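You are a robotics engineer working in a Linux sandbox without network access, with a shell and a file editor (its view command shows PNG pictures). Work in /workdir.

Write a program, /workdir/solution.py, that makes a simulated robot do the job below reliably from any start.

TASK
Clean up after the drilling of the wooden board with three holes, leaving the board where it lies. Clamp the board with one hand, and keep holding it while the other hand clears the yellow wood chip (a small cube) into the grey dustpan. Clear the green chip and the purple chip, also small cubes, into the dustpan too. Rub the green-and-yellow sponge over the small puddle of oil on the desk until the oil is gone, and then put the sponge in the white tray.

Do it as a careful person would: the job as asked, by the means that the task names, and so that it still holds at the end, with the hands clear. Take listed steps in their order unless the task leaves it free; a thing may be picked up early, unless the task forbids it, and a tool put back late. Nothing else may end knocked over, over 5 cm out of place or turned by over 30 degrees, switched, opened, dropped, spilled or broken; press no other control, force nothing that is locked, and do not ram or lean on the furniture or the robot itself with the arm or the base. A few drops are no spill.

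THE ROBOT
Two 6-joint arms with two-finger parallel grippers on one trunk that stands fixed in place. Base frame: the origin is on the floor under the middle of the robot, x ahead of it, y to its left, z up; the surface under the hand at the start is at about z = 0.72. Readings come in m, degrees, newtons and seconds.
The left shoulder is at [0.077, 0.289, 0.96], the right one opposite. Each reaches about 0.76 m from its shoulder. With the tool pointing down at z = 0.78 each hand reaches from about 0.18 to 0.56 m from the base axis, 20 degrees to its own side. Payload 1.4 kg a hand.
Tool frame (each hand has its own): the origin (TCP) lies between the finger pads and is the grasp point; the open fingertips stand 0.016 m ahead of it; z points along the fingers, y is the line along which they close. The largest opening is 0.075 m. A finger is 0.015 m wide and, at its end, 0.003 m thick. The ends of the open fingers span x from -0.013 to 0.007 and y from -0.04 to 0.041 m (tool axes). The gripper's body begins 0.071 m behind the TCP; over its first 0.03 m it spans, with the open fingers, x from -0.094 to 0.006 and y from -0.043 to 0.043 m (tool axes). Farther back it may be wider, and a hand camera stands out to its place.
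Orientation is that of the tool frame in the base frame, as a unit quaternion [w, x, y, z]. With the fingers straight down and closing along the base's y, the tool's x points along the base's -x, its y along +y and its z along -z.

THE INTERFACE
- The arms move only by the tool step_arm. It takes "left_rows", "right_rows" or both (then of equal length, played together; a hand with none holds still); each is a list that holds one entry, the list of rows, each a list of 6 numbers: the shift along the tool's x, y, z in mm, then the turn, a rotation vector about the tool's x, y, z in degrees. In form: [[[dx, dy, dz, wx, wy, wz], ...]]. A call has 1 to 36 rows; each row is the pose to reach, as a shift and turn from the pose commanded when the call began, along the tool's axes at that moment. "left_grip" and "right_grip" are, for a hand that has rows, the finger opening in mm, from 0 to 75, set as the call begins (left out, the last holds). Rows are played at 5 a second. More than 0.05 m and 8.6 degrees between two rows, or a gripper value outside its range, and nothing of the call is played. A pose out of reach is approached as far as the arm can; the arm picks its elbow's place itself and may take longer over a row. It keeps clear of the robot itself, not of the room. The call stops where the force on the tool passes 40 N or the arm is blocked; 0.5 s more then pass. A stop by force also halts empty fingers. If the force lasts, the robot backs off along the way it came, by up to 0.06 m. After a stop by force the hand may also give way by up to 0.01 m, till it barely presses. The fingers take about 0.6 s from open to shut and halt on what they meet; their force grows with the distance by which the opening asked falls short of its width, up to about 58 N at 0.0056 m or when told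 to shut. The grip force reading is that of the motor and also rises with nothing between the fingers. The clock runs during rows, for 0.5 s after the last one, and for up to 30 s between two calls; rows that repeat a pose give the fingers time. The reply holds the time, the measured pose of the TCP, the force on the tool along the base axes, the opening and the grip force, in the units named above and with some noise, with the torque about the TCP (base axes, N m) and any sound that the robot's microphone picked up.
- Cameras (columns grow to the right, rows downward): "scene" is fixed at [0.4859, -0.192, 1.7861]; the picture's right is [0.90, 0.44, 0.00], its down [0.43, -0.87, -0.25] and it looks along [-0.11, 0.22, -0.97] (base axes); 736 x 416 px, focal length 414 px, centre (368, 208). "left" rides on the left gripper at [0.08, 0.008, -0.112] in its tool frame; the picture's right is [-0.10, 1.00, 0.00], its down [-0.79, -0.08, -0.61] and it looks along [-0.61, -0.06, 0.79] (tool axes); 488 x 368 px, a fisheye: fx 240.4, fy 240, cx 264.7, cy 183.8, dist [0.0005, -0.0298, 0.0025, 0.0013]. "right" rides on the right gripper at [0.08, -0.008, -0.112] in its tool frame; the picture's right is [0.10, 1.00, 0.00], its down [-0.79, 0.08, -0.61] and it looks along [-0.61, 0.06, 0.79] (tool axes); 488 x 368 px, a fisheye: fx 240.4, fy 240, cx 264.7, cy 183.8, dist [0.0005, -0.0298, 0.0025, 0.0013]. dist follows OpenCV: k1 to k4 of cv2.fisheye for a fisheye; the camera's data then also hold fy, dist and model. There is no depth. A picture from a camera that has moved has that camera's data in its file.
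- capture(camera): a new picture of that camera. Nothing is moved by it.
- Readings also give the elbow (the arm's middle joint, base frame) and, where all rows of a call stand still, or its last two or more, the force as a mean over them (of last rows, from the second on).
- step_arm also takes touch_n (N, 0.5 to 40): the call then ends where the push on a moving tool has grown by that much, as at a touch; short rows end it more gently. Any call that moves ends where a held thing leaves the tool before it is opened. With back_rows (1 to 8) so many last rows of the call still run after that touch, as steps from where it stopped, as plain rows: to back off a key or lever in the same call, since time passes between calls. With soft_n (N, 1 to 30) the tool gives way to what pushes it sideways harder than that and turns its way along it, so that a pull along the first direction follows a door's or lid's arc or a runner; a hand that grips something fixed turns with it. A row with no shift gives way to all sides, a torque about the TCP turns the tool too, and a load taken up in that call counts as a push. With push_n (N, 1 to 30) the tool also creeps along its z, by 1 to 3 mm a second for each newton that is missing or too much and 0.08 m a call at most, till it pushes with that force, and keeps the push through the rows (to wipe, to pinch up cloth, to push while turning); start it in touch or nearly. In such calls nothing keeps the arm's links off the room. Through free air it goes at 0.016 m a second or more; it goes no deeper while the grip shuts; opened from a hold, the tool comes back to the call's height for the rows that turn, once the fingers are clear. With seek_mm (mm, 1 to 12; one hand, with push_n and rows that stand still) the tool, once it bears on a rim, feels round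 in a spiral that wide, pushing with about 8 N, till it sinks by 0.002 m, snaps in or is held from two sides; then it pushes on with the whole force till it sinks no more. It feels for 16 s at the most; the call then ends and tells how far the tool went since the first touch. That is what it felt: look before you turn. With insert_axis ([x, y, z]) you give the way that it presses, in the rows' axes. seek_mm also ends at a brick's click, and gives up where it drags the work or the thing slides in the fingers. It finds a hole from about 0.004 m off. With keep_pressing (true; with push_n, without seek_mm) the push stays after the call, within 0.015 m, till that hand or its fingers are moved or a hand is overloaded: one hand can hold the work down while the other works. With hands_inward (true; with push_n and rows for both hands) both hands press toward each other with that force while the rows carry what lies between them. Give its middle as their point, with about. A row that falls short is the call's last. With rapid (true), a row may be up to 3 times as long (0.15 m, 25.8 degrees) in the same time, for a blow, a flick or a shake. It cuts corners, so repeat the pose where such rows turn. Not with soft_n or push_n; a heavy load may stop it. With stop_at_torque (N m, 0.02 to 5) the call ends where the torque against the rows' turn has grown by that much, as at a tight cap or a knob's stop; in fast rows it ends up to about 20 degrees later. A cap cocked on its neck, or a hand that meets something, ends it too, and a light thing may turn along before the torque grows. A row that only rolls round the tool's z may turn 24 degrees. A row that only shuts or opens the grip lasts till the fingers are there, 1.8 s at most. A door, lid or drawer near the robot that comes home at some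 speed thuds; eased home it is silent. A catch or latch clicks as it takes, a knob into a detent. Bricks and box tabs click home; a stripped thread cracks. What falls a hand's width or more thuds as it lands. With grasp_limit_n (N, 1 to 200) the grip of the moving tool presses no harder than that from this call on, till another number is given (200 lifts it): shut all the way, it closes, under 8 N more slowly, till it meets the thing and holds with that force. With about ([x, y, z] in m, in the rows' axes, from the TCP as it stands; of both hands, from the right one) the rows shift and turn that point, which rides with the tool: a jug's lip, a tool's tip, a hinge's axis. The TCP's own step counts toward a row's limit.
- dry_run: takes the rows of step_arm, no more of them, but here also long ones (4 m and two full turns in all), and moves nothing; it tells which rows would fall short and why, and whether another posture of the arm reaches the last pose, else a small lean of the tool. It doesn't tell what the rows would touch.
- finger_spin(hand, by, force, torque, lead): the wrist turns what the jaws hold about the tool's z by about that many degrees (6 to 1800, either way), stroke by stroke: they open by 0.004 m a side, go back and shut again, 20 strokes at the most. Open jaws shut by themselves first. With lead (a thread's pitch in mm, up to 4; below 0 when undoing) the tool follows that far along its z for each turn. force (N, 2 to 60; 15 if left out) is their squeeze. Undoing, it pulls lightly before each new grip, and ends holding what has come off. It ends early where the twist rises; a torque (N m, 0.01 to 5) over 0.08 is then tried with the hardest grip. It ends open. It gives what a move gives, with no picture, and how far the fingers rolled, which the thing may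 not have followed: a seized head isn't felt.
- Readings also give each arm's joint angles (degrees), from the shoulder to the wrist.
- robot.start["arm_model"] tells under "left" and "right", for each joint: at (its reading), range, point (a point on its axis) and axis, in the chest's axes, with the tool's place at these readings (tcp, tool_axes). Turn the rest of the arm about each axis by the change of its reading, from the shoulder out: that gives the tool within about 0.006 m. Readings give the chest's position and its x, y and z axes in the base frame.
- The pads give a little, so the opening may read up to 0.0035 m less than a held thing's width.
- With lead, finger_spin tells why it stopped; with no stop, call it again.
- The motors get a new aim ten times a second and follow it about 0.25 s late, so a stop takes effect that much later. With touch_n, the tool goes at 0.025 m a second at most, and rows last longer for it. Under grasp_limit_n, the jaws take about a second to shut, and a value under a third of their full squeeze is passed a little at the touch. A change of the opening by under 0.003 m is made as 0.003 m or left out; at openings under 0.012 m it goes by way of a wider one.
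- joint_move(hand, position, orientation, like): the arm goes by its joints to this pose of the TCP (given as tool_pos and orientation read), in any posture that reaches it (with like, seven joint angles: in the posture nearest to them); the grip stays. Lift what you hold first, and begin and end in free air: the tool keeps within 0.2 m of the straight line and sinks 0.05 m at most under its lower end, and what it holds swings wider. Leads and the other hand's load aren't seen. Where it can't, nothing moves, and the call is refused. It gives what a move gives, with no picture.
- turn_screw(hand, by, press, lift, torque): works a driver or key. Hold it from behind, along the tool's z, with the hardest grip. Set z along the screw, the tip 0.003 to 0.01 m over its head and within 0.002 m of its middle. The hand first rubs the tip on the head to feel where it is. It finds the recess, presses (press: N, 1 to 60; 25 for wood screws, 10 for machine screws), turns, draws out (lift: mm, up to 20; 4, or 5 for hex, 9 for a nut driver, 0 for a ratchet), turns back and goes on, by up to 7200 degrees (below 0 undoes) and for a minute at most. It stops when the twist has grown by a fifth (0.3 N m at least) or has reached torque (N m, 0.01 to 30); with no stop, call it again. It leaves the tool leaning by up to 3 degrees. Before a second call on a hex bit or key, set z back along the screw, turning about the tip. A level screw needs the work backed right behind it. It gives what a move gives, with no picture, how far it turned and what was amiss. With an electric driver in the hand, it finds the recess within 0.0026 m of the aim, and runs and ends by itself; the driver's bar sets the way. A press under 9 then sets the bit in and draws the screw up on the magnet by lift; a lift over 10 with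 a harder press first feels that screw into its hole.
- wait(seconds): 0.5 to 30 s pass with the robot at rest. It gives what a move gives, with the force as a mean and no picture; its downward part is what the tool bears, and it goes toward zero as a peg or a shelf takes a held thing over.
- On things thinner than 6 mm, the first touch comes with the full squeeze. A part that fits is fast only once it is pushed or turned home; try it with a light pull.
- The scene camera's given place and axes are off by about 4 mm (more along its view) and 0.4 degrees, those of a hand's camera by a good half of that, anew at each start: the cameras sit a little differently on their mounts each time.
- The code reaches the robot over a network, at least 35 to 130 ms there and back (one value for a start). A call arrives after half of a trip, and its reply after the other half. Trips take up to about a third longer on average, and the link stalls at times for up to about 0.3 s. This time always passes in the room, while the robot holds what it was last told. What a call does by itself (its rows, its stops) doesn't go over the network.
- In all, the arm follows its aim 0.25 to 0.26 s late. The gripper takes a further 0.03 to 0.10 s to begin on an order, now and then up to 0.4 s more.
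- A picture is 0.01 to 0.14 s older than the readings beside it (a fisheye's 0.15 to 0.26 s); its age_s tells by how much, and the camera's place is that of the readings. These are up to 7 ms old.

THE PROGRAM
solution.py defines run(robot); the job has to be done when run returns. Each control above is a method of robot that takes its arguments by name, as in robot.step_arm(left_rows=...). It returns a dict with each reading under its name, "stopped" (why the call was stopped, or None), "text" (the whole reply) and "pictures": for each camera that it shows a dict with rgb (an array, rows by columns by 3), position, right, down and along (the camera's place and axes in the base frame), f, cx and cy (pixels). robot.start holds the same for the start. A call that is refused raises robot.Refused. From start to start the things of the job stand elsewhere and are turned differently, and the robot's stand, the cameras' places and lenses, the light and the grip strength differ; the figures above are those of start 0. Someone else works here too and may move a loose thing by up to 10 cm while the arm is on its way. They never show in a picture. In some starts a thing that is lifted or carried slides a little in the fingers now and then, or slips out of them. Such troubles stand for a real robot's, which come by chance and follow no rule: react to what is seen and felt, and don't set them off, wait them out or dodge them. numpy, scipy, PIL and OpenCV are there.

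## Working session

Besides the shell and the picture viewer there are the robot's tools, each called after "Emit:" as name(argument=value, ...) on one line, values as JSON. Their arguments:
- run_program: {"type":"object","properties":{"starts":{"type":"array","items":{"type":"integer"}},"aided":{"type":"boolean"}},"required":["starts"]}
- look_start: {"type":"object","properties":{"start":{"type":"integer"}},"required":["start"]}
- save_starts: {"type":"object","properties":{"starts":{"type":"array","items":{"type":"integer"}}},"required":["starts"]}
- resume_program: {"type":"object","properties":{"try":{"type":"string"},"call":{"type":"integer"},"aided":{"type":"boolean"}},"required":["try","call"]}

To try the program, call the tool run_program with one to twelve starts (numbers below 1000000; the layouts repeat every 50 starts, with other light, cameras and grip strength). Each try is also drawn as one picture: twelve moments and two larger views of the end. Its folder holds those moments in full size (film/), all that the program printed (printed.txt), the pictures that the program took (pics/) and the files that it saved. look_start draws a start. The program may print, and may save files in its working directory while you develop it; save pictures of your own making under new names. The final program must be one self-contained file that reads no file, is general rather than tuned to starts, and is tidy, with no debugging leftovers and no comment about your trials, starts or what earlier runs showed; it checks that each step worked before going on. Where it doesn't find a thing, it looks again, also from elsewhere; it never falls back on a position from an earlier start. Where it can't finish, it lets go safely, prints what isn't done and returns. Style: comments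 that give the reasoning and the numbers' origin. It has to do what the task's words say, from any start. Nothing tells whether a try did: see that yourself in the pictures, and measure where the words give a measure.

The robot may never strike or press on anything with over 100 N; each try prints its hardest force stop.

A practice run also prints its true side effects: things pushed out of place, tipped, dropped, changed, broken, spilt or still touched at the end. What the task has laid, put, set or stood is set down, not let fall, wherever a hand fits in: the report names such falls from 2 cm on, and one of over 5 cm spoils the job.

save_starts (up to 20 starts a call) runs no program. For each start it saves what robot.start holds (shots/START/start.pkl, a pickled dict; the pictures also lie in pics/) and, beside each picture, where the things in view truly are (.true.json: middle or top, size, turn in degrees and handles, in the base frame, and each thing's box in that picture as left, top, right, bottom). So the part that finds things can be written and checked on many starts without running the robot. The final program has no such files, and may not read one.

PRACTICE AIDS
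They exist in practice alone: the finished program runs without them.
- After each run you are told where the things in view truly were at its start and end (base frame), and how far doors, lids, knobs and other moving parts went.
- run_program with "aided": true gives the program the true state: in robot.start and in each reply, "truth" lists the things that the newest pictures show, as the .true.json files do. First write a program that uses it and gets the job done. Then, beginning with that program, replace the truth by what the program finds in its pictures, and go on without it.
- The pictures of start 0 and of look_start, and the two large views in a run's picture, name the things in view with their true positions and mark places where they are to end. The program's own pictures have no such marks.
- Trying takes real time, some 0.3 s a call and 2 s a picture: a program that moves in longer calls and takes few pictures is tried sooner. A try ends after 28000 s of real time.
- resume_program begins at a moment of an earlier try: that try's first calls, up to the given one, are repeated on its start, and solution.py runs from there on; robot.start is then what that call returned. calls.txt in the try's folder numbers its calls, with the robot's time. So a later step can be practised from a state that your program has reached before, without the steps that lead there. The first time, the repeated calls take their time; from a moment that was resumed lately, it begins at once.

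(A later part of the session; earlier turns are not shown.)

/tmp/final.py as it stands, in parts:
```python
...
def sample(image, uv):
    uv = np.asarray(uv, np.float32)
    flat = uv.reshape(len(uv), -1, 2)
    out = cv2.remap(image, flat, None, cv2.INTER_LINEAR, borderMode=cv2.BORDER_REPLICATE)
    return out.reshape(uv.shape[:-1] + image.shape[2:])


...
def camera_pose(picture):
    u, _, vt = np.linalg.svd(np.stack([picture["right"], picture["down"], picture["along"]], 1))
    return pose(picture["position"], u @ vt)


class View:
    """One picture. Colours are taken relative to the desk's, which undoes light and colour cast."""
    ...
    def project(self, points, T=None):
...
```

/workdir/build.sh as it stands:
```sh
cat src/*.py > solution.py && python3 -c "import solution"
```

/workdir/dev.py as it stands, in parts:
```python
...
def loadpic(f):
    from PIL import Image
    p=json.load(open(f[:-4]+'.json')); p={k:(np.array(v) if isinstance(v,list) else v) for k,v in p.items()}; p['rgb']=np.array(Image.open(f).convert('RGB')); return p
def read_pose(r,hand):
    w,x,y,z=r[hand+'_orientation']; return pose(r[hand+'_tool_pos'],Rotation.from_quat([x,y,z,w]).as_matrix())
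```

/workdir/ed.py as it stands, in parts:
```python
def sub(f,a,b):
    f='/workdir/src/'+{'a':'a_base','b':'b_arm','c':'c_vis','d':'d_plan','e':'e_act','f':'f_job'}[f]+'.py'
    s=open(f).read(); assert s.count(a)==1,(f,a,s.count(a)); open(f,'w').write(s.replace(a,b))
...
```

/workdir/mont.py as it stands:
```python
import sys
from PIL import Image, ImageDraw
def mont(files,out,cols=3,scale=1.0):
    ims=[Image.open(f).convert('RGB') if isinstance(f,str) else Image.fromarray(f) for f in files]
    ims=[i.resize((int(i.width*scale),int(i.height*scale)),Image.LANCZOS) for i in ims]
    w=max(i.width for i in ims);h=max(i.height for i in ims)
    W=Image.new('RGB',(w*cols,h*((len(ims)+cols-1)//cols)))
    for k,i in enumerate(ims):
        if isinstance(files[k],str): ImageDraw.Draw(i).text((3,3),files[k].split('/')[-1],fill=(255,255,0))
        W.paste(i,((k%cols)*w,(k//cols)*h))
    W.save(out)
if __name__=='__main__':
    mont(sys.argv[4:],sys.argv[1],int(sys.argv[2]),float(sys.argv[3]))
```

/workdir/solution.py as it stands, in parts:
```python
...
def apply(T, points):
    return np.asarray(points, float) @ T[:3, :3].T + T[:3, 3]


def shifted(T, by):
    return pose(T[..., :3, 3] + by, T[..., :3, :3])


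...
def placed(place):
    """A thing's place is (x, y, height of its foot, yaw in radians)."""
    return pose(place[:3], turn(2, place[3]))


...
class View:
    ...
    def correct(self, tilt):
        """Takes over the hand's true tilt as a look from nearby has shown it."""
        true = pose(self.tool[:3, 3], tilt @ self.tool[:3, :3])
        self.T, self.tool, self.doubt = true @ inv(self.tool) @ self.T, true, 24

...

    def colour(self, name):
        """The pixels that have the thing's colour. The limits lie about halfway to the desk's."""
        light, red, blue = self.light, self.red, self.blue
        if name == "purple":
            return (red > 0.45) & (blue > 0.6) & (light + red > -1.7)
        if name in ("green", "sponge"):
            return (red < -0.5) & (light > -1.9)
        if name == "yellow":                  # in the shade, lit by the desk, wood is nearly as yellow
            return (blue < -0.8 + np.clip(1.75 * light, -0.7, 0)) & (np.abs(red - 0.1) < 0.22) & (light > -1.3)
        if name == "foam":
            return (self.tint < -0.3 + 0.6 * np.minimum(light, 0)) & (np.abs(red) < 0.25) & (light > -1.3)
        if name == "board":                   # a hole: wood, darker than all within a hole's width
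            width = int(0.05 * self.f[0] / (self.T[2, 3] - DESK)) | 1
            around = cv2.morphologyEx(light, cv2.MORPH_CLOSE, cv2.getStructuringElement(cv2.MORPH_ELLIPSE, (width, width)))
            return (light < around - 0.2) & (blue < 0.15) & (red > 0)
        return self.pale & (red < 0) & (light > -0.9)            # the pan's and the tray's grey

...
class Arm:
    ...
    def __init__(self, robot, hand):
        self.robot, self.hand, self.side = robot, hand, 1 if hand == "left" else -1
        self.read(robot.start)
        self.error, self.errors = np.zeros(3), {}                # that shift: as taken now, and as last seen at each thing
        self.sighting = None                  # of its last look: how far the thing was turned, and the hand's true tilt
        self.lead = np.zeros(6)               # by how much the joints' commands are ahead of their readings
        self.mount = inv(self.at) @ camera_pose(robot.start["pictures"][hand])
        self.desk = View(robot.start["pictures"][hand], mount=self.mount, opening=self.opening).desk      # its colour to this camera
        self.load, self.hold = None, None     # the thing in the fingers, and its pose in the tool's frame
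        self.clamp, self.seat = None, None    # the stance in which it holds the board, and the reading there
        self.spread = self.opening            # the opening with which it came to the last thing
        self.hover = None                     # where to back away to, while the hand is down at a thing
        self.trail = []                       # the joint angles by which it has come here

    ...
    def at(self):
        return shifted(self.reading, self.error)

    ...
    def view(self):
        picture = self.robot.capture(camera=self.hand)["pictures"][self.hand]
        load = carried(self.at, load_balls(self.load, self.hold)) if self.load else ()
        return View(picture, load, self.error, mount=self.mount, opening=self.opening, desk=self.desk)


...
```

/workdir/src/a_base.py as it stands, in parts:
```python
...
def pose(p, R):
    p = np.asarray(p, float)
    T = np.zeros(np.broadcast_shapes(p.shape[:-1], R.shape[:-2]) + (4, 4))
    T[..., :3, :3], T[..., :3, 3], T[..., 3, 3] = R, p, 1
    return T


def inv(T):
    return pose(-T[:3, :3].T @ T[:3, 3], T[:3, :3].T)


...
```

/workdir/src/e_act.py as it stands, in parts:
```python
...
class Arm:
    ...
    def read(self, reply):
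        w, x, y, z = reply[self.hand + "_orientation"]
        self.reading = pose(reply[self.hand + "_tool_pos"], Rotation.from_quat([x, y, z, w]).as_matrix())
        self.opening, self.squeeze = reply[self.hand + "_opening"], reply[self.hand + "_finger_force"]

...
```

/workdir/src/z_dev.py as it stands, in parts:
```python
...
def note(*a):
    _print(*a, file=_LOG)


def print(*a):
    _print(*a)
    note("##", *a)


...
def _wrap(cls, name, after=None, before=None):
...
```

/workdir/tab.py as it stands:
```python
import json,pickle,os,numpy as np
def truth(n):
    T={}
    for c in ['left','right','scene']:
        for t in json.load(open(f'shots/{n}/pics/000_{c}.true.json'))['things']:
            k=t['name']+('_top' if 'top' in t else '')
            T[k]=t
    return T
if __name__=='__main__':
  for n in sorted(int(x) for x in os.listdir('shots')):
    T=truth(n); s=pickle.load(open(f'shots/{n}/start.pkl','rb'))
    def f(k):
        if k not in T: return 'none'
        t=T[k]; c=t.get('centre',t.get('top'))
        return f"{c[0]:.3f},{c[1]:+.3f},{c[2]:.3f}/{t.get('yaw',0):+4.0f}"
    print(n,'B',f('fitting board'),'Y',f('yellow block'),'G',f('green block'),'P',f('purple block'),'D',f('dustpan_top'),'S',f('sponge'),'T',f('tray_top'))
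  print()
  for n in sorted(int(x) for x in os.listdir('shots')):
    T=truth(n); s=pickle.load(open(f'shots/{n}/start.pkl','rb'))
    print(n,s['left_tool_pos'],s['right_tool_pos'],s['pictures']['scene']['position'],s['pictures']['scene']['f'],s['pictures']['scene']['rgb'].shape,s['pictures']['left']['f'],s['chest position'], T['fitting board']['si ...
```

```bash
cd /workdir; cat > t88.py <<'E'
for f in ('a_base','b_arm','c_vis','d_plan'): exec(open(f'src/{f}.py').read())
exec(open('dev.py').read())
ims=[]
for n in (0,1,2):
    S=pickle.load(open(f'shots/{n}/start.pkl','rb'))
    for h in ('left','right'):
        pic=S['pictures'][h];m=inv(read_pose(S,h))@camera_pose(pic)
        v=View(pic,mount=m,opening=0.075)
        im=cv2.resize(v.rgb[130:290,130:400],None,fx=2.4,fy=2.4,interpolation=cv2.INTER_CUBIC)
        for s in (-1,1):
            for P in ([0.006,s*.0375,0.016],[-0.012,s*.0375,0.016],[0.006,s*.0405,0.016]):
                u=(v.project(P,m)-[130,130]+.5)*2.4-.5
                cv2.circle(im,tuple(int(round(x)) for x in u),2,(255,0,0),-1)
        ims.append(im)
mont(ims,'v/a.png',2,1)
E
python3 t88.py; ls runs/050_start823/pics | tr '\n' ' '
```

```text
000_left.json 000_left.png 000_right.json 000_right.png 000_scene.json 000_scene.png 004_scene.json 004_scene.png 007_right.json 007_right.png 010_right.json 010_right.png 017_left.json 017_left.png 021_left.json 021_left.png 029_left.json 029_left.png 037_left.json 037_left.png 040_scene.json 040_scene.png 046_left.json 046_left.png 050_left.json 050_left.png 059_left.json 059_left.png 068_left.json 068_left.png 070_scene.json 070_scene.png 074_left.json 074_left.png 077_left.json 077_left.png 087_left.json 087_left.png 095_left.json 095_left.png 097_scene.json 097_scene.png 099_right.json 099_right.png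 102_right.json 102_right.png 114_scene.json 114_scene.png 116_right.json 116_right.png 119_right.json 119_right.png 133_scene.json 133_scene.png 134_scene.json 134_scene.png 136_left.json 136_left.png 138_left.json 138_left.png 140_left.json 140_left.png 143_left.json 143_left.png 146_right.json 146_right.png 149_right.json 149_right.png 152_right.json 152_right.png 156_scene.json 156_scene.png 157_scene.json 157_scene.png 159_left.json 159_left.png 161_left.json 161_left.png 163_left.json 163_left.png 166_left.json 166_left.png 169_right.json 169_right.png 171_right.json 171_right.png 175_right.json 175_right.png 178_scene.json 178_scene.png 179_scene.json 179_scene.png 181_left.json 181_left.png 183_left.json 183_left.png 185_left.json 185_left.png 187_left.json 187_left.png 191_right.json 191_right.png 193_right.json 193_right.png 196_right.json 196_right.png 200_scene.json 200_scene.png 201_scene.json 201_scene.png 203_left.json 203_left.png 205_left.json 205_left.png 207_left.json 207_left.png 209_left.json 209_left.png 213_right.json 213_right.png 215_right.json 215_right.png 218_right.json 218_right.png 222_scene.json 222_scene.png 223_scene.json 223_scene.png 225_left.json 225_left.png 227_left.json 227_left.png 229_left.json 229_left.png 231_left.json 231_left.png 235_right.json 235_right.png 237_right.json 237_right.png 240_right.json 240_right.png 243_scene.json 243_scene.png 244_scene.json 244_scene.png 246_left.json 246_left.png 248_left.json 248_left.png 250_left.json 250_left.png 252_left.json 252_left.png 256_right.json 256_right.png 258_right.json 258_right.png 261_right.json 261_right.png 263_scene.json 263_scene.png 265_left.json 265_left.png 267_left.json 267_left.png 269_left.json 269_left.png 271_left.json 271_left.png 275_right.json 275_right.png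 277_right.json 277_right.png 280_right.json 280_right.png 283_scene.json 283_scene.png 284_scene.json 284_scene.png 286_left.json 286_left.png 288_left.json 288_left.png 290_left.json 290_left.png 292_left.json 292_left.png 295_right.json 295_right.png 298_right.json 298_right.png 301_right.json 301_right.png 304_scene.json 304_scene.png 305_scene.json 305_scene.png 307_left.json 307_left.png 309_left.json 309_left.png 311_left.json 311_left.png 313_left.json 313_left.png 316_right.json 316_right.png 318_right.json 318_right.png 322_right.json 322_right.png 325_scene.json 325_scene.png 326_scene.json 326_scene.png 328_left.json 328_left.png 330_left.json 330_left.png 332_left.json 332_left.png 334_left.json 334_left.png 337_right.json 337_right.png 339_right.json 339_right.png 343_right.json 343_right.png 346_scene.json 346_scene.png 347_scene.json 347_scene.png 349_left.json 349_left.png 351_left.json 351_left.png 353_left.json 353_left.png 355_left.json 355_left.png 358_right.json 358_right.png 360_right.json 360_right.png 364_right.json 364_right.png 367_scene.json 367_scene.png 368_scene.json 368_scene.png 370_left.json 370_left.png 372_left.json 372_left.png 374_left.json 374_left.png 376_left.json 376_left.png 379_right.json 379_right.png 381_right.json 381_right.png 385_right.json 385_right.png 388_scene.json 388_scene.png 389_scene.json 389_scene.png 391_left.json 391_left.png 393_left.json 393_left.png 395_left.json 395_left.png 397_left.json 397_left.png 400_right.json 400_right.png 402_right.json 402_right.png 405_right.json 405_right.png 409_scene.json 409_scene.png 410_scene.json 410_scene.png 412_left.json 412_left.png 414_left.json 414_left.png 416_left.json 416_left.png 418_left.json 418_left.png 421_right.json 421_right.png 423_right.json 423_right.png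 426_right.json 426_right.png 428_scene.json 428_scene.png 430_left.json 430_left.png 432_left.json 432_left.png 434_left.json 434_left.png 436_left.json 436_left.png 439_right.json 439_right.png 441_right.json 441_right.png 444_right.json 444_right.png 447_scene.json 447_scene.png 448_scene.json 448_scene.png 450_left.json 450_left.png 452_left.json 452_left.png 454_left.json 454_left.png 456_left.json 456_left.png 459_right.json 459_right.png 461_right.json 461_right.png 464_right.json 464_right.png 467_scene.json 467_scene.png 468_scene.json 468_scene.png 470_left.json 470_left.png 472_left.json 472_left.png 474_left.json 474_left.png 476_left.json 476_left.png 479_right.json 479_right.png 481_right.json 481_right.png 484_right.json 484_right.png 487_scene.json 487_scene.png 488_scene.json 488_scene.png 490_left.json 490_left.png 492_left.json 492_left.png 494_left.json 494_left.png 496_left.json 496_left.png 499_right.json 499_right.png 501_right.json 501_right.png 504_right.json 504_right.png 507_scene.json 507_scene.png 508_scene.json 508_scene.png 510_left.json 510_left.png 512_left.json 512_left.png 514_left.json 514_left.png 516_left.json 516_left.png 519_right.json 519_right.png 521_right.json 521_right.png 524_right.json 524_right.png 527_scene.json 527_scene.png 528_scene.json 528_scene.png 530_left.json 530_left.png 532_left.json 532_left.png 534_left.json 534_left.png 536_left.json 536_left.png 539_right.json 539_right.png 541_right.json 541_right.png 544_right.json 544_right.png 547_scene.json 547_scene.png 548_scene.json 548_scene.png 550_left.json 550_left.png 552_left.json 552_left.png 554_left.json 554_left.png 556_left.json 556_left.png 559_right.json 559_right.png 561_right.json 561_right.png 564_right.json 564_right.png 567_scene.json 567_scene.png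 568_scene.json 568_scene.png 570_left.json 570_left.png 572_left.json 572_left.png 574_left.json 574_left.png 576_left.json 576_left.png 579_right.json 579_right.png 581_right.json 581_right.png 584_right.json 584_right.png 586_scene.json 586_scene.png 588_left.json 588_left.png 590_left.json 590_left.png 592_left.json 592_left.png 594_left.json 594_left.png 597_right.json 597_right.png 599_right.json 599_right.png 602_right.json 602_right.png 605_scene.json 605_scene.png 606_scene.json 606_scene.png 608_left.json 608_left.png 610_left.json 610_left.png 612_left.json 612_left.png 614_left.json 614_left.png 617_right.json 617_right.png 619_right.json 619_right.png 622_right.json 622_right.png 625_scene.json 625_scene.png 626_scene.json 626_scene.png 628_left.json 628_left.png 630_left.json 630_left.png 632_left.json 632_left.png 634_left.json 634_left.png 637_right.json 637_right.png 639_right.json 639_right.png 642_right.json 642_right.png 645_scene.json 645_scene.png 646_scene.json 646_scene.png 648_left.json 648_left.png 650_left.json 650_left.png 652_left.json 652_left.png 654_left.json 654_left.png 657_right.json 657_right.png 659_right.json 659_right.png 662_right.json 662_right.png 665_scene.json 665_scene.png 666_scene.json 666_scene.png 668_left.json 668_left.png 670_left.json 670_left.png 672_left.json 672_left.png 674_left.json 674_left.png 677_right.json 677_right.png 679_right.json 679_right.png 682_right.json 682_right.png 685_scene.json 685_scene.png 686_scene.json 686_scene.png 688_left.json 688_left.png 690_left.json 690_left.png 692_left.json 692_left.png 694_left.json 694_left.png 697_right.json 697_right.png 699_right.json 699_right.png 702_right.json 702_right.png 705_scene.json 705_scene.png 706_scene.json 706_scene.png 708_left.json 708_left.png 710_left.json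 710_left.png 712_left.json 712_left.png 714_left.json 714_left.png 717_right.json 717_right.png 719_right.json 719_right.png 722_right.json 722_right.png 725_scene.json 725_scene.png 726_scene.json 726_scene.png 728_left.json 728_left.png 730_left.json 730_left.png 732_left.json 732_left.png 734_left.json 734_left.png 737_right.json 737_right.png 740_left.json 740_left.png 
```

View /workdir/v/a.png

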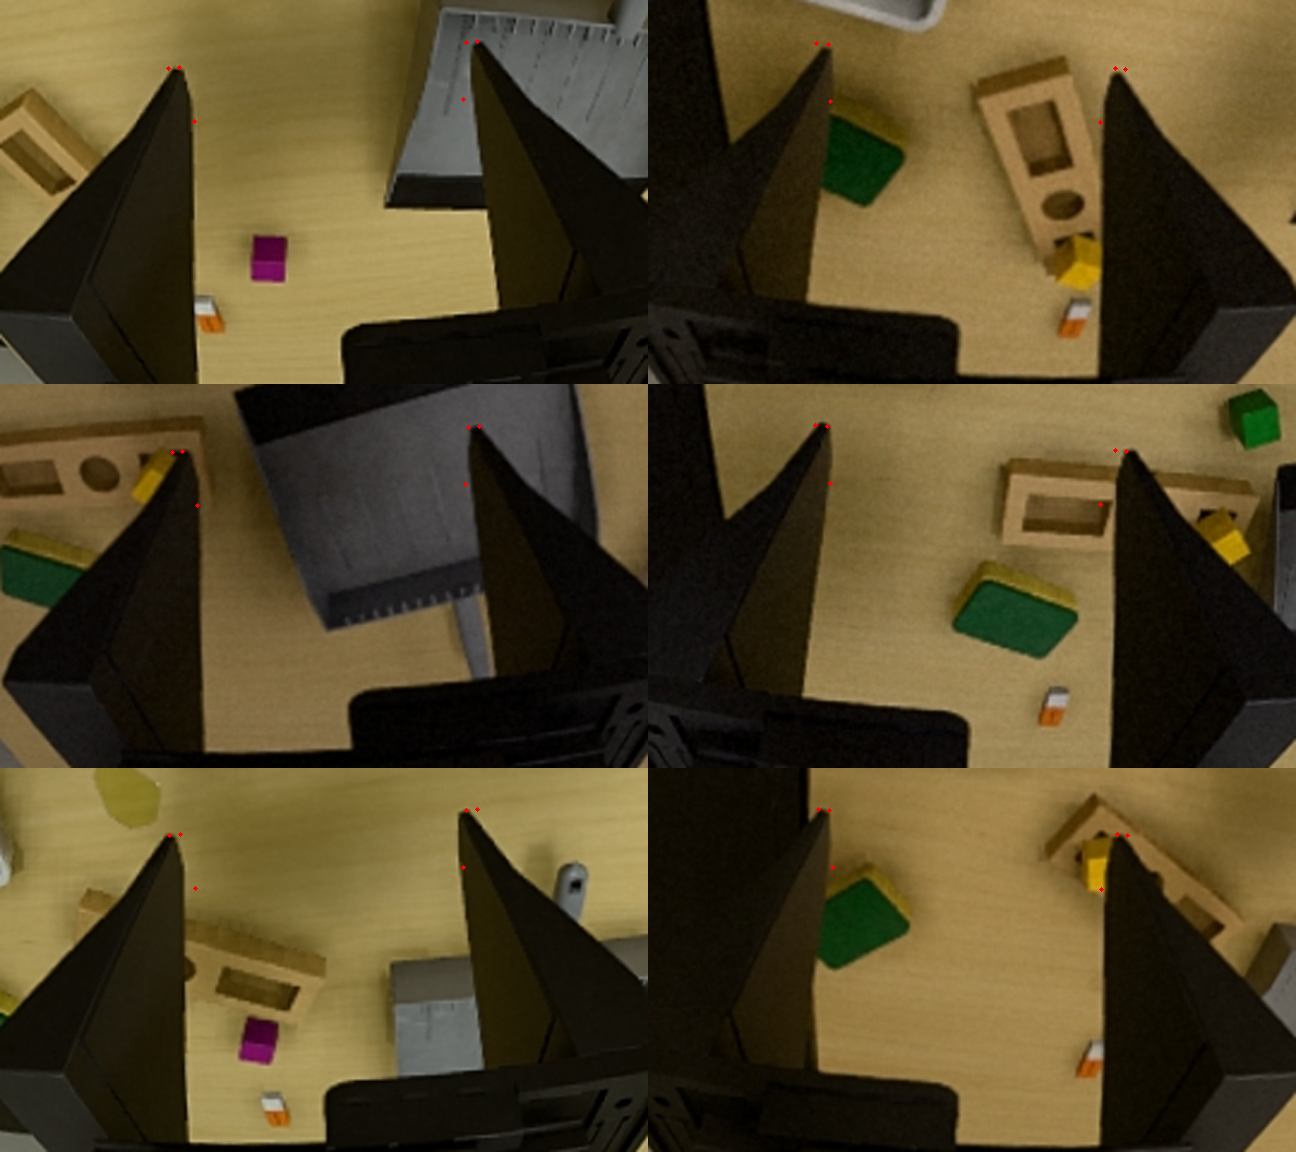

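```bash
cd /workdir; cat > t89.py <<'E'
for f in ('a_base','b_arm','c_vis','d_plan'): exec(open(f'src/{f}.py').read())
exec(open('dev.py').read())
views=[]
for n in range(50):
    S=pickle.load(open(f'shots/{n}/start.pkl','rb'))
    for h in ('left','right'):
        pic=S['pictures'][h];m=inv(read_pose(S,h))@camera_pose(pic)
        views.append((n,h,View(pic,mount=m,opening=S[h+'_opening']),m,S[h+'_opening']))
ys=np.arange(-0.008,0.00801,0.0002)
def meas(v,m,o,A,B,n=20):
    out=[]
    for s in (-1,1):
        P=np.linspace([A[0],s*o/2,A[1]],[B[0],s*o/2,B[1]],n)[None]+ys[:,None,None]*[0,1,0]
        a,b=(sample(v.light,v.project(P+[0,s*d,0],m)) for d in (-0.001,0.001))
        a,b=np.exp(a),np.exp(b)
        d=np.clip(a-b,0,1).mean(1)
        out.append((ys[d.argmax()],d.max()))
    return np.array(out)
for A,B in [((-0.010,0.014),(-0.045,-0.02)),((-0.010,0.014),(-0.05,-0.02)),((-0.010,0.014),(-0.04,-0.02)),((-0.008,0.012),(-0.04,-0.02)),((-0.012,0.012),(-0.04,-0.02)),((-0.008,0.012),(-0.035,-0.02)),((-0.008,0.012),(-0.012,0.006)),((-0.038,-0.018),(-0.042,-0.022))]:
    r=np.array([meas(v,m,o,A,B) for n,h,v,m,o in views])
    ok=r[:,:,1].min(1)>0.15
    w=(r[ok,1,0]-r[ok,0,0])*1000;mid=r[:,:,0].mean(1)*1000
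    L=np.array([h=='left' for n,h,*_ in views])
    print(A,B,'ok',ok.sum(),'sharp %.3f'%r[:,:,1].mean(),'width %.2f sd %.2f'%(w.mean(),w.std()),'midL %.2f sd %.2f'%(mid[ok&L].mean(),mid[ok&L].std()),'midR %.2f sd %.2f'%(mid[ok&~L].mean(),mid[ok&~L].std()),'max',np.abs(mid[ok]).max())
E
python3 t89.py
```

```text
(-0.01, 0.014) (-0.045, -0.02) ok 100 sharp 0.377 width 3.83 sd 1.44 midL -0.70 sd 1.48 midR -0.06 sd 1.57 max 5.400000000000005
(-0.01, 0.014) (-0.05, -0.02) ok 99 sharp 0.312 width 5.27 sd 1.64 midL -0.89 sd 1.60 midR 0.04 sd 1.60 max 5.200000000000005
(-0.01, 0.014) (-0.04, -0.02) ok 100 sharp 0.444 width 2.64 sd 1.38 midL -0.58 sd 1.43 midR -0.14 sd 1.55 max 5.400000000000005
(-0.008, 0.012) (-0.04, -0.02) ok 100 sharp 0.400 width 1.95 sd 1.36 midL -0.52 sd 1.42 midR -0.22 sd 1.55 max 5.500000000000005
(-0.012, 0.012) (-0.04, -0.02) ok 100 sharp 0.453 width 2.72 sd 1.37 midL -0.58 sd 1.41 midR -0.13 sd 1.54 max 5.400000000000005
(-0.008, 0.012) (-0.035, -0.02) ok 100 sharp 0.458 width 0.76 sd 1.34 midL -0.40 sd 1.38 midR -0.32 sd 1.53 max 5.500000000000005
(-0.008, 0.012) (-0.012, 0.006) ok 81 sharp 0.402 width -0.32 sd 1.77 midL -0.38 sd 1.37 midR -0.45 sd 1.93 max 5.400000000000005
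(-0.038, -0.018) (-0.042, -0.022) ok 99 sharp 0.666 width 3.79 sd 2.02 midL -0.42 sd 1.59 midR 0.10 sd 1.84 max 5.400000000000005
```

```bash
cd /workdir; cat >> t89.py <<'E'
print()
for A,B in [((-0.008,0.012),(-0.033,-0.02)),((-0.010,0.012),(-0.033,-0.02)),((-0.008,0.012),(-0.030,-0.02)),((-0.007,0.012),(-0.032,-0.02)),((-0.008,0.012),(-0.02,-0.004)),((-0.009,0.012),(-0.019,-0.004))]:
    r=np.array([meas(v,m,o,A,B) for n,h,v,m,o in views])
    ok=r[:,:,1].min(1)>0.15
    w=(r[ok,1,0]-r[ok,0,0])*1000;mid=r[:,:,0].mean(1)*1000
    print(A,B,'ok',ok.sum(),'sharp %.3f'%r[:,:,1].mean(),'width %.2f sd %.2f'%(w.mean(),w.std()),'midL %.2f sd %.2f'%(mid[ok&L].mean(),mid[ok&L].std()),'midR %.2f sd %.2f'%(mid[ok&~L].mean(),mid[ok&~L].std()),'max',np.abs(mid[ok]).max(),'minsharp',r[:,:,1].min())
    print([(views[i][0],views[i][1][0],round(mid[i],1)) for i in np.argsort(-np.abs(mid))[:6]])
A,B=(-0.008,0.012),(-0.032,-0.02)
m=None
for k in ('000','099','102','116','119'):
    pic=loadpic(f'runs/050_start823/pics/{k}_right.png')
    if m is None:
        import re
        print(open('runs/050_start823/calls.txt').read()[:600])
        m=inv(pose(pic['position'],np.eye(3)))
E
python3 t89.py | tail -22; ls runs/050_start823 runs/055_start823; cat runs/050_start823/pics/000_right.json
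```

```text
13 32.2 s capture
14 34.2 s step_arm
15 35.4 s step_arm
16 35.4 s capture
17 37.7 s step_arm
18 38.8 s wait
19 40.9 s step_arm
20 42.7 s step_arm
21 48.1 s step_arm
22 48.1 s capture
23 49.4 s step_arm
24 51.3 s step_arm
25 53.7 s step_arm
26 54.8 s wait
27 55.7 s step_arm
28 57.9 s step_arm
29 57.9 s capture
30 62.2 s step_arm
31 62.2 s capture
32 63.4 s step_arm
33 65.2 s step_arm
3
runs/050_start823:
calls.txt
film
film.png
pics
printed.txt
solution.py

runs/055_start823:
calls.txt
film
film.png
pics
printed.txt
solution.py
{"position": [0.2252, -0.1445, 1.1258], "right": [-0.0979, 0.9952, -0.0006], "down": [0.7807, 0.0771, 0.6202], "along": [0.6173, 0.0603, -0.7844], "f": 240.4, "cx": 264.7, "cy": 183.8, "fy": 240.0, "dist": [0.0005, -0.0298, 0.0025, 0.0013], "model": "fisheye", "age_s": 0.155}
```

```bash
cd /workdir; python3 t89.py | sed -n 10,22p; cat devsrc/exp_sp.py; cat runs/055_start823/printed.txt | head -30
```

```text
(-0.008, 0.012) (-0.033, -0.02) ok 100 sharp 0.469 width 0.30 sd 1.34 midL -0.37 sd 1.38 midR -0.33 sd 1.51 max 5.500000000000005 minsharp 0.17262190580368042
[(19, 'r', np.float64(-5.5)), (39, 'l', np.float64(-4.5)), (30, 'l', np.float64(-3.5)), (46, 'r', np.float64(-3.3)), (15, 'r', np.float64(3.1)), (28, 'l', np.float64(-2.9))]
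(-0.01, 0.012) (-0.033, -0.02) ok 100 sharp 0.477 width 0.66 sd 1.36 midL -0.39 sd 1.39 midR -0.29 sd 1.50 max 5.400000000000005 minsharp 0.17678654193878174
[(19, 'r', np.float64(-5.4)), (39, 'l', np.float64(-4.5)), (30, 'l', np.float64(-3.5)), (46, 'r', np.float64(-3.2)), (15, 'r', np.float64(3.2)), (28, 'l', np.float64(-2.9))]
(-0.008, 0.012) (-0.03, -0.02) ok 100 sharp 0.470 width -0.44 sd 1.33 midL -0.29 sd 1.36 midR -0.38 sd 1.48 max 5.400000000000005 minsharp 0.17892977595329285
[(19, 'r', np.float64(-5.4)), (39, 'l', np.float64(-4.3)), (30, 'l', np.float64(-3.4)), (46, 'r', np.float64(-3.3)), (15, 'r', np.float64(3.0)), (28, 'l', np.float64(-2.7))]
(-0.007, 0.012) (-0.032, -0.02) ok 100 sharp 0.467 width -0.13 sd 1.33 midL -0.32 sd 1.37 midR -0.37 sd 1.51 max 5.500000000000005 minsharp 0.173944890499115
[(19, 'r', np.float64(-5.5)), (39, 'l', np.float64(-4.4)), (30, 'l', np.float64(-3.4)), (46, 'r', np.float64(-3.3)), (15, 'r', np.float64(3.1)), (28, 'l', np.float64(-2.8))]
(-0.008, 0.012) (-0.02, -0.004) ok 89 sharp 0.418 width -0.13 sd 1.32 midL -0.41 sd 1.37 midR -0.33 sd 1.58 max 5.300000000000004 minsharp 0.036837708204984665
[(19, 'r', np.float64(-5.3)), (39, 'r', np.float64(-5.0)), (39, 'l', np.float64(-4.6)), (0, 'r', np.float64(-3.7)), (30, 'l', np.float64(-3.5)), (46, 'r', np.float64(-3.3))]
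(-0.009, 0.012) (-0.019, -0.004) ok 89 sharp 0.410 width -0.17 sd 1.33 midL -0.40 sd 1.38 midR -0.31 sd 1.58 max 5.300000000000004 minsharp 0.04024459049105644
[(19, 'r', np.float64(-5.3)), (39, 'r', np.float64(-5.1)), (39, 'l', np.float64(-4.5)), (26, 'r', np.float64(-4.4)), (0, 'r', np.float64(-3.8)), (30, 'l', np.float64(-3.4))]
1 4.0 s step_arm


def run(robot):
    robot.start["pictures"] = {**robot.start.get("pictures", {}), "right": robot.capture(camera="right")["pictures"]["right"]}
    arm = Arm(robot, "right")
    def sp():
        r = robot.capture(camera="right")
        t = [x for x in r["truth"] if "sponge" in str(x.get("name"))]
        return np.array(t[0]["middle"]) if t else np.zeros(3)
    T0 = arm.at
    p0 = sp()
    arm.step(np.zeros((14, 6)), push_n=2, insert_axis=(-arm.at[2, :3]).tolist())
    print("desk touched at", ((arm.at - T0)[:3, 3] * 1000).round(1))
    arm.settle(shifted(T0, 0.01 * UP))
    for dz, shut, roll in CASES:
        p = sp()
        T = pose(T0[:3, 3] + (p - p0) * [1, 1, 0] + dz * 1e-3 * UP, T0[:3, :3] @ turn(0, np.radians(roll)))
        arm.settle(shifted(T, 0.015 * UP)); arm.settle(T)
        e = (arm.at - T)[2, 3] * 1000
        arm.grip(shut / 1000, 30)
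        a, f = sp(), arm.squeeze
        z0 = arm.at[2, 3]
        arm.settle(shifted(T, 0.02 * UP), 0.004)
        b, g = sp(), arm.squeeze
        print(f"dz {dz}{e:+.1f} shut {shut} roll {roll}: rise {1000*(a[2]-0.736):.1f} f {f} -> lag {1000*(arm.at[2,3]-z0-b[2]+a[2]):.1f} f {g}")
        arm.settle(T); arm.grip(0.075)
        if sp()[2] > 0.745:
            print("on its side"); return
CASES = [(-8, 44, 0), (-6, 44, 0), (-4, 44, 0), (-4, 48, 0), (-4, 40, 0), (-4, 44, 4), (-4, 44, -4), (-2, 44, 0), (0, 50, 0), (0, 47, 0), (0, 44, 4), (0, 44, -4), (0, 44, 0), (3, 50, 0), (3, 47, 0), (3, 44, 0)]
Traceback (most recent call last):
  File "solution.py", line 1176, in run
    p0 = sp()
  File "solution.py", line 1174, in sp
    return np.array(t[0]["middle"]) if t else np.zeros(3)
                    ~~~~^^^^^^^^^^
KeyError: 'middle'
```

Emit:
save_starts(starts=[823])

```text
shots/823: start.pkl, pics/000_scene.true.json, pics/000_right.true.json, pics/000_left.true.json
```

```bash
cd /workdir; cat > t90.py <<'E'
exec(open('t89.py').read().split('views=[]')[0])
src=open('t89.py').read(); exec(src[src.index('ys=np'):src.index('for A,B in')])
S=pickle.load(open('shots/823/start.pkl','rb'))
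for h in ('left','right'):
    m=inv(read_pose(S,h))@camera_pose(S['pictures'][h])
    print(h,meas(View(S['pictures'][h],mount=m,opening=0.075),m,S[h+'_opening'],(-0.008,0.012),(-0.032,-0.02)).ravel()*[1000,1,1000,1])
ims=[]
for k in ('099','102','116','119'):
    pic=loadpic(f'runs/050_start823/pics/{k}_right.png')
    print(k,meas(View(pic,mount=m,opening=0.075),m,0.075,(-0.008,0.012),(-0.032,-0.02)).ravel()*[1000,1,1000,1])
    ims.append(pic['rgb'])
for k in ('114','133'):
    ims.append(cv2.resize(loadpic(f'runs/050_start823/pics/{k}_scene.png')['rgb'][100:284,200:444],None,fx=2,fy=2))
mont(ims,'v/a.png',3,1)
E
python3 t90.py; sed -n 76,120p runs/050_start823/calls.txt | tr '\n' ';'
```

```text
left [0.6   0.476 2.2   0.687]
right [0.8   0.394 2.8   0.672]
099 [-1.8    0.013  3.     0.097]
102 [6.    0.036 2.8   0.234]
116 [0.2   0.036 2.6   0.041]
119 [7.4   0.025 2.8   0.132]
76 141.1 s capture;77 144.2 s step_arm;78 144.2 s capture;79 147.7 s step_arm;80 147.8 s capture;81 149.4 s step_arm;82 150.8 s step_arm;83 150.8 s capture;84 151.9 s step_arm;85 152.8 s step_arm;86 154.6 s step_arm;87 155.6 s step_arm;88 156.6 s wait;89 158.9 s step_arm;90 160.7 s step_arm;91 161.8 s wait;92 165.1 s step_arm;93 165.2 s capture;94 168.9 s step_arm;95 169.0 s capture;96 170.6 s step_arm;97 172.0 s step_arm;98 172.1 s capture;99 173.1 s step_arm;100 174.1 s step_arm;101 175.8 s step_arm;102 176.8 s step_arm;103 177.8 s step_arm;104 178.8 s wait;105 180.6 s step_arm;106 181.6 s wait;107 182.6 s step_arm;108 184.4 s step_arm;109 187.7 s step_arm;110 187.8 s capture;111 188.2 s capture;112 192.9 s step_arm;113 193.0 s capture;114 195.6 s step_arm;115 195.7 s capture;116 197.9 s step_arm;117 198.0 s capture;118 200.6 s step_arm;119 200.6 s capture;120 205.7 s step_arm;
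```

View /workdir/v/a.png

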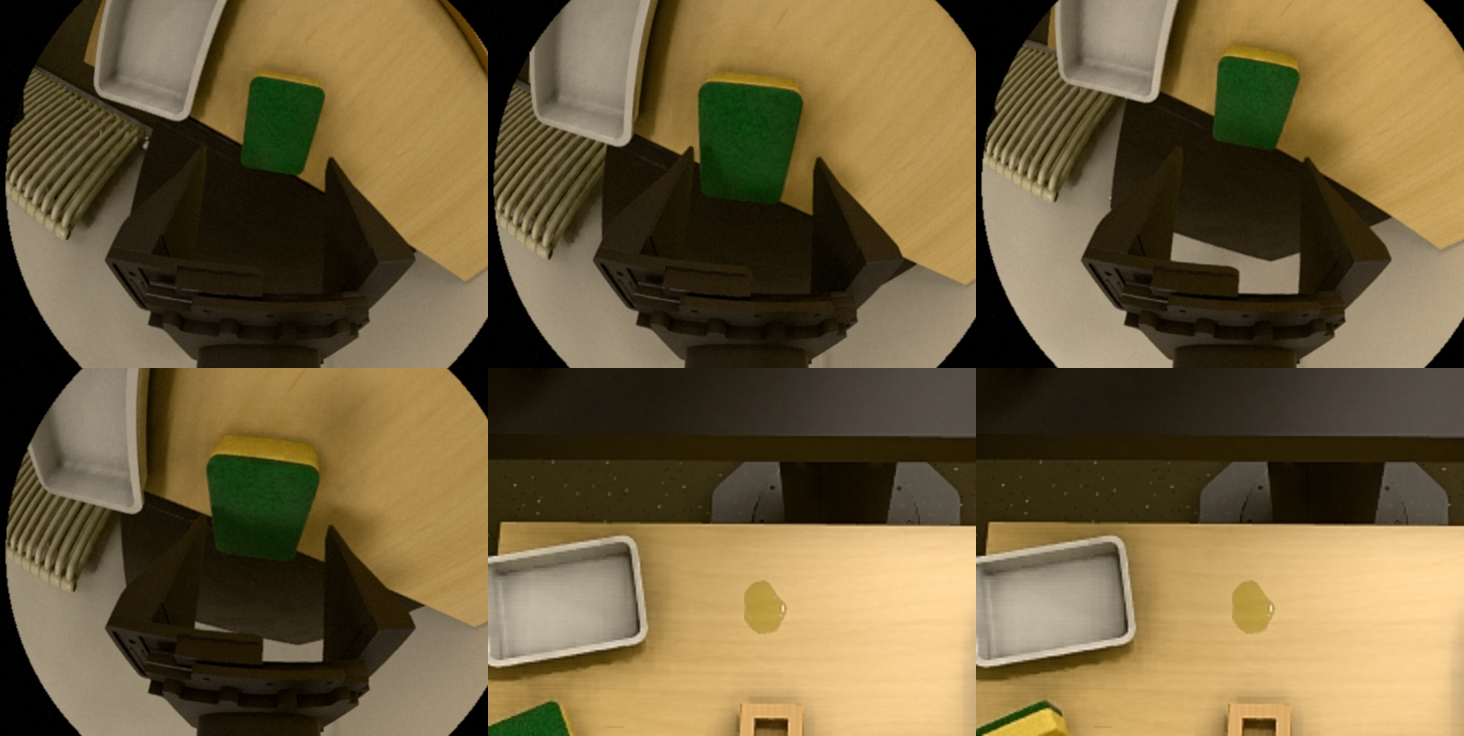

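```bash
cd /workdir; cat src/z_dev.py; cat ed.py; cat mock.py | head -80
```

```text
# ---- DEV ONLY: logging wrappers
import time as _time
_LOG = open("log.txt", "w", buffering=1)
_print = print


def note(*a):
    _print(*a, file=_LOG)


def print(*a):
    _print(*a)
    note("##", *a)


def _pl(p):
    return "(%.3f %.3f %.3f %.0f)" % (*p[:3], np.degrees(p[3]))


def _desc(T):
    R = T[:3, :3]; y = R[:, 1]; h = np.degrees(np.arctan2(-y[0], y[1])); M = turn(2, -np.radians(h)) @ R
    return "%s h%+.0f l%.0f c%.0f" % (T[:3, 3].round(3), h, np.degrees(np.arctan2(M[0, 2], -M[2, 2])), np.degrees(np.arcsin(y[2])))


class _Robot:
    def __init__(self, robot):
        self.r, self.start, self.Refused, self.n, self.last = robot, robot.start, robot.Refused, 0, robot.start

    def __getattr__(self, name):
        def call(**k):
            self.n += 1
            out = getattr(self.r, name)(**k)
            if name != "capture":
                self.last = out
            else:
                note(f"  [{self.n}] capture {k['camera']}")
            return out
        return call


def _wrap(cls, name, after=None, before=None):
    f = getattr(cls, name)

    def g(self, *a, **k):
        if before:
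            before(self, *a, **k)
        t = _time.process_time()
        out = f(self, *a, **k)
        self._dt = _time.process_time() - t
        if after:
            after(self, out, *a, **k)
        return out
    setattr(cls, name, g)


def _line(arm, n, e, out, o=()):
    r, h = arm.robot.last, arm.hand
    note(f"  [{arm.robot.n}] {r['clock']:.1f} {h[0]} n{n} at {np.round(arm.at[:3, 3], 3)} {e} "
         f"F {np.round(r[h + '_wrist_force'], 0)} o {arm.opening * 1000:.1f} g {arm.squeeze} {[k for k in o if k != 'insert_axis'] or ''} {(out or '')[:60]}")
    if "out of reach" in r["text"] or out and "left the tool" not in out:
        note("TEXT", " | ".join(l for l in r["text"].split("\n") if "reach" in l or "stop" in l or h + "_joint" in l or "sound" in l)[:400])
    for l in r["text"].split("\n"):
        if "sound" in l or "heard" in l:
            note("SOUND", l)


def _play(arm, out, poses, opening, gain):
    _line(arm, len(poses), f"e {((arm.at - poses[-1])[:3, 3] * 1000).round(1)} {apart(arm.at, poses[-1])[1]:.1f}", out)


def _step(arm, out, rows, opening=None, **o):
    if o:
        _line(arm, len(rows), "", out, o)


def _find(view, out, name, things, expected=None, least=0):
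    if view.tool is not None:
        if out is None:
            note("sight", name, "NONE", getattr(view, "_share", None))
        elif expected is not None:
            d = out[0] - expected; per = SYMMETRY[name]
            note("sight", name, (d[:3] * 1000).round(1), "%.1f" % ((np.degrees(d[3]) + per / 2) % per - per / 2), "dz %.1f" % ((out[1] @ inv(view.T) @ view.tool - view.tool)[2, 3] * 1000),
                 "tilt", np.degrees(rotvec(out[1][:3, :3] @ view.T[:3, :3].T)).round(1)[:2], "share %.2f" % view._share)


_wrap(Arm, "play", _play)
_wrap(Arm, "step", _step)
_wrap(Arm, "bear_down", lambda arm, out, f: _line(arm, 0, "BEAR lead %s" % np.degrees(arm.lead).round(1), None))
_wrap(Job, "draw_near", lambda j, out, arm, name, st: note("DRAWN", name, st.draw[:3, 3].round(3)))
_wrap(View, "fit", lambda v, out, *a: setattr(v, "_share", out[0]))
_wrap(View, "find", _find)
_wrap(Job, "survey", lambda j, out: note("survey", " ".join(k[:3] + _pl(v) for k, v in j.things.items()), "unseen", set(THINGS) - set(out), "oil", j.puddle, "clutter", len(j.clutter)))
_wrap(Job, "plan", lambda j, out, arm, name, *a: note("plan", arm.hand, name, "%.1f" % out[0], "%.1fs" % j._dt, out[1] and ("pick %.1f %s" % (out[1].cost, _desc(out[1].T))),
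      out[2] and "partner %.1f %s gap %.0f" % (out[2].cost, _desc(out[2].T), 1000 * gaps(out[1].balls[None], out[2].balls[None])[0, 0])))
_route = route


def route(*a):
    t = _time.process_time()
    out = _route(*a)
    if len(a) == 7 and (out is None or _time.process_time() - t > 1):
        note("route", a[0].hand, a[6], out and len(out), "%.1fs" % (_time.process_time() - t))
    return out


_wrap(Job, "approach", lambda j, out, arm, name, st: note("arrived", name, "error", (1000 * arm.error).round()))
_wrap(Job, "put", None, lambda j, arm, *a: note("put", arm.hand, arm.load))
_wrap(Job, "oil_left", lambda j, out, *a: note("oil", len(out), "open %.2f" % sample(j.scene.bare(j.things).astype(np.float32), j.scene.project(np.c_[j.puddle + 0.04 * turn(2, YAWS)[:, :2, 0], 0 * YAWS + DESK])).mean(), len(out) and ((out.min(0) - j.puddle).round(3), (out.max(0) - j.puddle).round(3))))


def run(robot):
    Job(_Robot(robot)).run()


_wrap(Job, "recover", None, lambda j: note("RECOVER", j.setbacks))
def sub(f,a,b):
    f='/workdir/src/'+{'a':'a_base','b':'b_arm','c':'c_vis','d':'d_plan','e':'e_act','f':'f_job'}[f]+'.py'
    s=open(f).read(); assert s.count(a)==1,(f,a,s.count(a)); open(f,'w').write(s.replace(a,b))
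def block(f,a,b,new):
    f='/workdir/src/'+{'a':'a_base','b':'b_arm','c':'c_vis','d':'d_plan','e':'e_act','f':'f_job'}[f]+'.py'
    s=open(f).read(); assert s.count(a)==1,(a,s.count(a)); i=s.index(a); j=s.index(b,i+1) if b else len(s); open(f,'w').write(s[:i]+new+s[j:])
"""Kinematic dry run of the job's logic on the saved layouts."""
import sys,os,io
for f in ('a_base','b_arm','c_vis','d_plan','e_act','f_job'): exec(open(f'src/{f}.py').read())
exec(open('dev.py').read())
def _desc(T):
    R = T[:3, :3]; y = R[:, 1]; h = np.degrees(np.arctan2(-y[0], y[1])); M = turn(2, -np.radians(h)) @ R
    return "h%+.0f l%.0f" % (h, np.degrees(np.arctan2(M[0, 2], -M[2, 2]))) + (" c%.0f" % np.degrees(np.arcsin(y[2])) if abs(y[2]) > .05 else "")
import types
SIDE={'left':1,'right':-1}
H={h:types.SimpleNamespace(foot=np.array([.06,.3*v,.96]),side=v,error=np.zeros(3)) for h,v in SIDE.items()}
class Fake:
    class Refused(Exception): pass
    def __init__(s,n):
        s.start=pickle.load(open(f'shots/{n}/start.pkl','rb'));s.T={h:read_pose(s.start,h) for h in SIDE};s.A=dict(s.T);s.o={h:.075 for h in SIDE};s.g={h:0 for h in SIDE};s.t=0;s.calls=0
    def reply(s):
        r={'stopped':None}
        for h in SIDE:
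            x,y,z,w=Rotation.from_matrix(s.T[h][:3,:3]).as_quat();r.update({h+'_tool_pos':s.T[h][:3,3],h+'_orientation':[w,x,y,z],h+'_opening':s.o[h],h+'_finger_force':s.g[h]})
        return r
    def wait(s,seconds): return s.reply()
    def capture(s,camera): return {'pictures':s.start['pictures']}
    def step_arm(s,**k):
        s.calls+=1
        if k.get('keep_pressing'): s.notes.append('PRESS')
        for h in SIDE:
            if h+'_rows' in k:
                rows=np.array(k[h+'_rows'][0]);P=s.A[h]@pose(rows[:,:3]/1000,Rotation.from_rotvec(np.radians(rows[:,3:])).as_matrix());s.t+=len(P)/5+.5
                for A,B in zip([s.A[h]]+list(P),P):
                    d,a=apart(A,B)
                    if d>.05 or a>8.6: raise s.Refused(f'row {d} {a}')
                if slack(joints(H[h],P)).min()<-2: s.notes.append(f'reach{slack(joints(H[h],P)).min():.0f}')
                q=joints(H[h],s.T[h])
                for B,a in zip(P,joints(H[h],P)): d=friction(H[h],B);q=np.clip(q,a-d,a+d)
                s.A[h]=P[-1]
                if sys._getframe(3).f_code.co_name=='bear_down': s.notes.append('PRESS')
                elif rows.any(): s.T[h]=frames(H[h],q)[3]
                if h+'_grip' in k:
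                    g=k[h+'_grip']/1000;s.o[h]=g if g or k.get('grasp_limit_n',200)>100 else s.width;s.g[h]=10 if k.get('grasp_limit_n',200)<100 else 0
        return s.reply()
class MJob(Job):
    def spot(s,view,name,hidden=False):
        if name=='oil':
            if not Job.spot(s,view,name): s.puddle=apply(placed(s.truth["tray"]*[1,1,1,0]),[0,.2,0])[:2]
            return True
        if name not in s.things: s.things[name]=s.truth[name]
        return True
    def survey(s):
        out=Job.survey(s)
        if not hasattr(s,'first'):
            s.first=View(s.robot.start['pictures']['scene'],s.b0);th=dict(s.things)
            for k in th:
                f=s.first.find(k,th,th[k])
                if f: th[k]=f[0]
            s.cl=s.first.clutter(th);s.cl=s.cl[np.linalg.norm(s.cl[:,:2]-s.truth['tray'][:2],axis=1)>.08];s.puddle=None;keep=s.things;s.things=th;s.spot(s.first,'oil');s.things=keep
        s.scene,s.clutter=s.first,s.cl
        if CLEAN: s.scene.bare=lambda th,v=s.scene:View.bare(v,th)
        return out
    def sight(s,arm,name,stance,again=False,needed=True):
        s.robot.width=stance.shut or .03
        return stance.T
    def draw_near(s,arm,name,st):
        p=s.things[name];m=st.draw;Job.draw_near(s,arm,name,st)
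        T=m@placed(p);s.truth[name]=np.r_[T[:2,3],DESK,np.arctan2(T[1,0],T[0,0])];s.robot.notes.append(f"DRAW {1000*np.linalg.norm(T[:2,3]-p[:2]):.0f} {np.degrees(np.arctan2(m[1,0],m[0,0])):.0f} {_desc(st.T)}")
    def put(s,arm,spots,vessel=None):
        nm=arm.load;Job.put(s,arm,spots,vessel)
        if s.things[nm][2]==DESK: s.robot.notes.append(f"@{s.things[nm][:2].round(2)}")
    def oil_left(s,arm,stance):
        Job.oil_left(s,arm,stance)
        return np.zeros((0,2))
    def plan(s,arm,name,goals,partners=None):
        t=time.time();o=Job.plan(s,arm,name,goals,partners)
        if partners is not None or name!='yellow': s.robot.notes.append(f"{arm.hand[0]}:{name[:3]} {o[0]:.1f}"+(f" {_desc(o[1].T)} s{1000*spare(joints(arm,o[1].T)):.0f}" if o[0]>3 and o[1] else '')+(f" gap{1000*gaps(o[1].balls[None],o[2].balls[None])[0,0]:.0f} [{_desc(o[2].T)}]" if partners and o[1] else '')+(f' {time.time()-t:.0f}s' if time.time()-t>8 else ''))
        return o
CLEAN=False
_route=route
def route(*a):
    t=time.time();o=_route(*a)
    if len(a)==7 and (o is None or time.time()-t>3): r.notes.append(f"route{a[6][0]}{'!' if o is None else ''} {time.time()-t:.0f}s")
    return o
if __name__=='__main__':
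```

```bash
cd /workdir; python3 - <<'E'
from ed import *
sub('c','''    def colour(self, name):
''','''    def finger_offset(self, mount, opening):
        """How far the black fingers show beside their given place, along their line of closing.
        Their sloping inner edges tell, where the desk behind them is bright."""
        shifts = np.arange(-0.007, 0.007, 0.0002)[:, None, None] * [0, 1, 0]
        found = []
        for side in (1, -1):
            edge = np.linspace([-0.008, side * opening / 2, 0.012], [-0.032, side * opening / 2, -0.02], 20) + shifts
            behind, finger = (sample(self.image, self.project(edge + [0, side * d, 0], mount))[..., 1] for d in (-0.001, 0.001))
            step = np.clip(behind - finger, 0, 1).mean(1)
            if step.max() > 0.15:
                found.append(shifts[step.argmax(), 0])
        return np.mean(found or [np.zeros(3)], 0)

    def colour(self, name):
''')
sub('e','''        self.mount = inv(self.at) @ camera_pose(robot.start["pictures"][hand])
        self.desk = View(robot.start["pictures"][hand], mount=self.mount, opening=self.opening).desk      # its colour to this camera
''','''        mount = inv(self.at) @ camera_pose(robot.start["pictures"][hand])
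        view = View(robot.start["pictures"][hand], mount=mount, opening=self.opening)
        self.desk = view.desk                 # its colour to this camera
        self.aside = -view.finger_offset(mount, self.opening)    # the camera sits up to 5 mm beside its given place
        self.mount = shifted(mount, self.aside)
''')
sub('e','''        return View(picture, load, self.error, mount=self.mount, opening=self.opening, desk=self.desk)''',
'''        return View(picture, load, self.error + self.at[:3, :3] @ self.aside, self.mount, self.opening, self.desk)''')
E
cat >> src/z_dev.py <<'E'


def _centred(j, out, arm, name, st):
    v = arm.view(); twist, tilt = arm.sighting; v.correct(tilt)
    f = View.__dict__["find"](v, name, j.things, j.things[name] + [0, 0, 0, twist])
    if f:
        rel, want = inv(f[1] @ inv(arm.mount)) @ placed(f[0]), inv(st.T) @ placed(j.things[name])
        P = [0, 0, 0.015] if name != "board" else apply(inv(want), [0, 0, 0.01])
        note("CENTRED", name, *((apply(rel, P) - apply(want, P)) * 1000).round(1), "%.2f" % v._share, "aside %.1f" % (1000 * arm.aside[1]))


_wrap(Job, "approach", _centred)
E
sh build.sh; python3 -c "import ast;ast.parse(open('solution.py').read())"
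```

```text
(no output)
```

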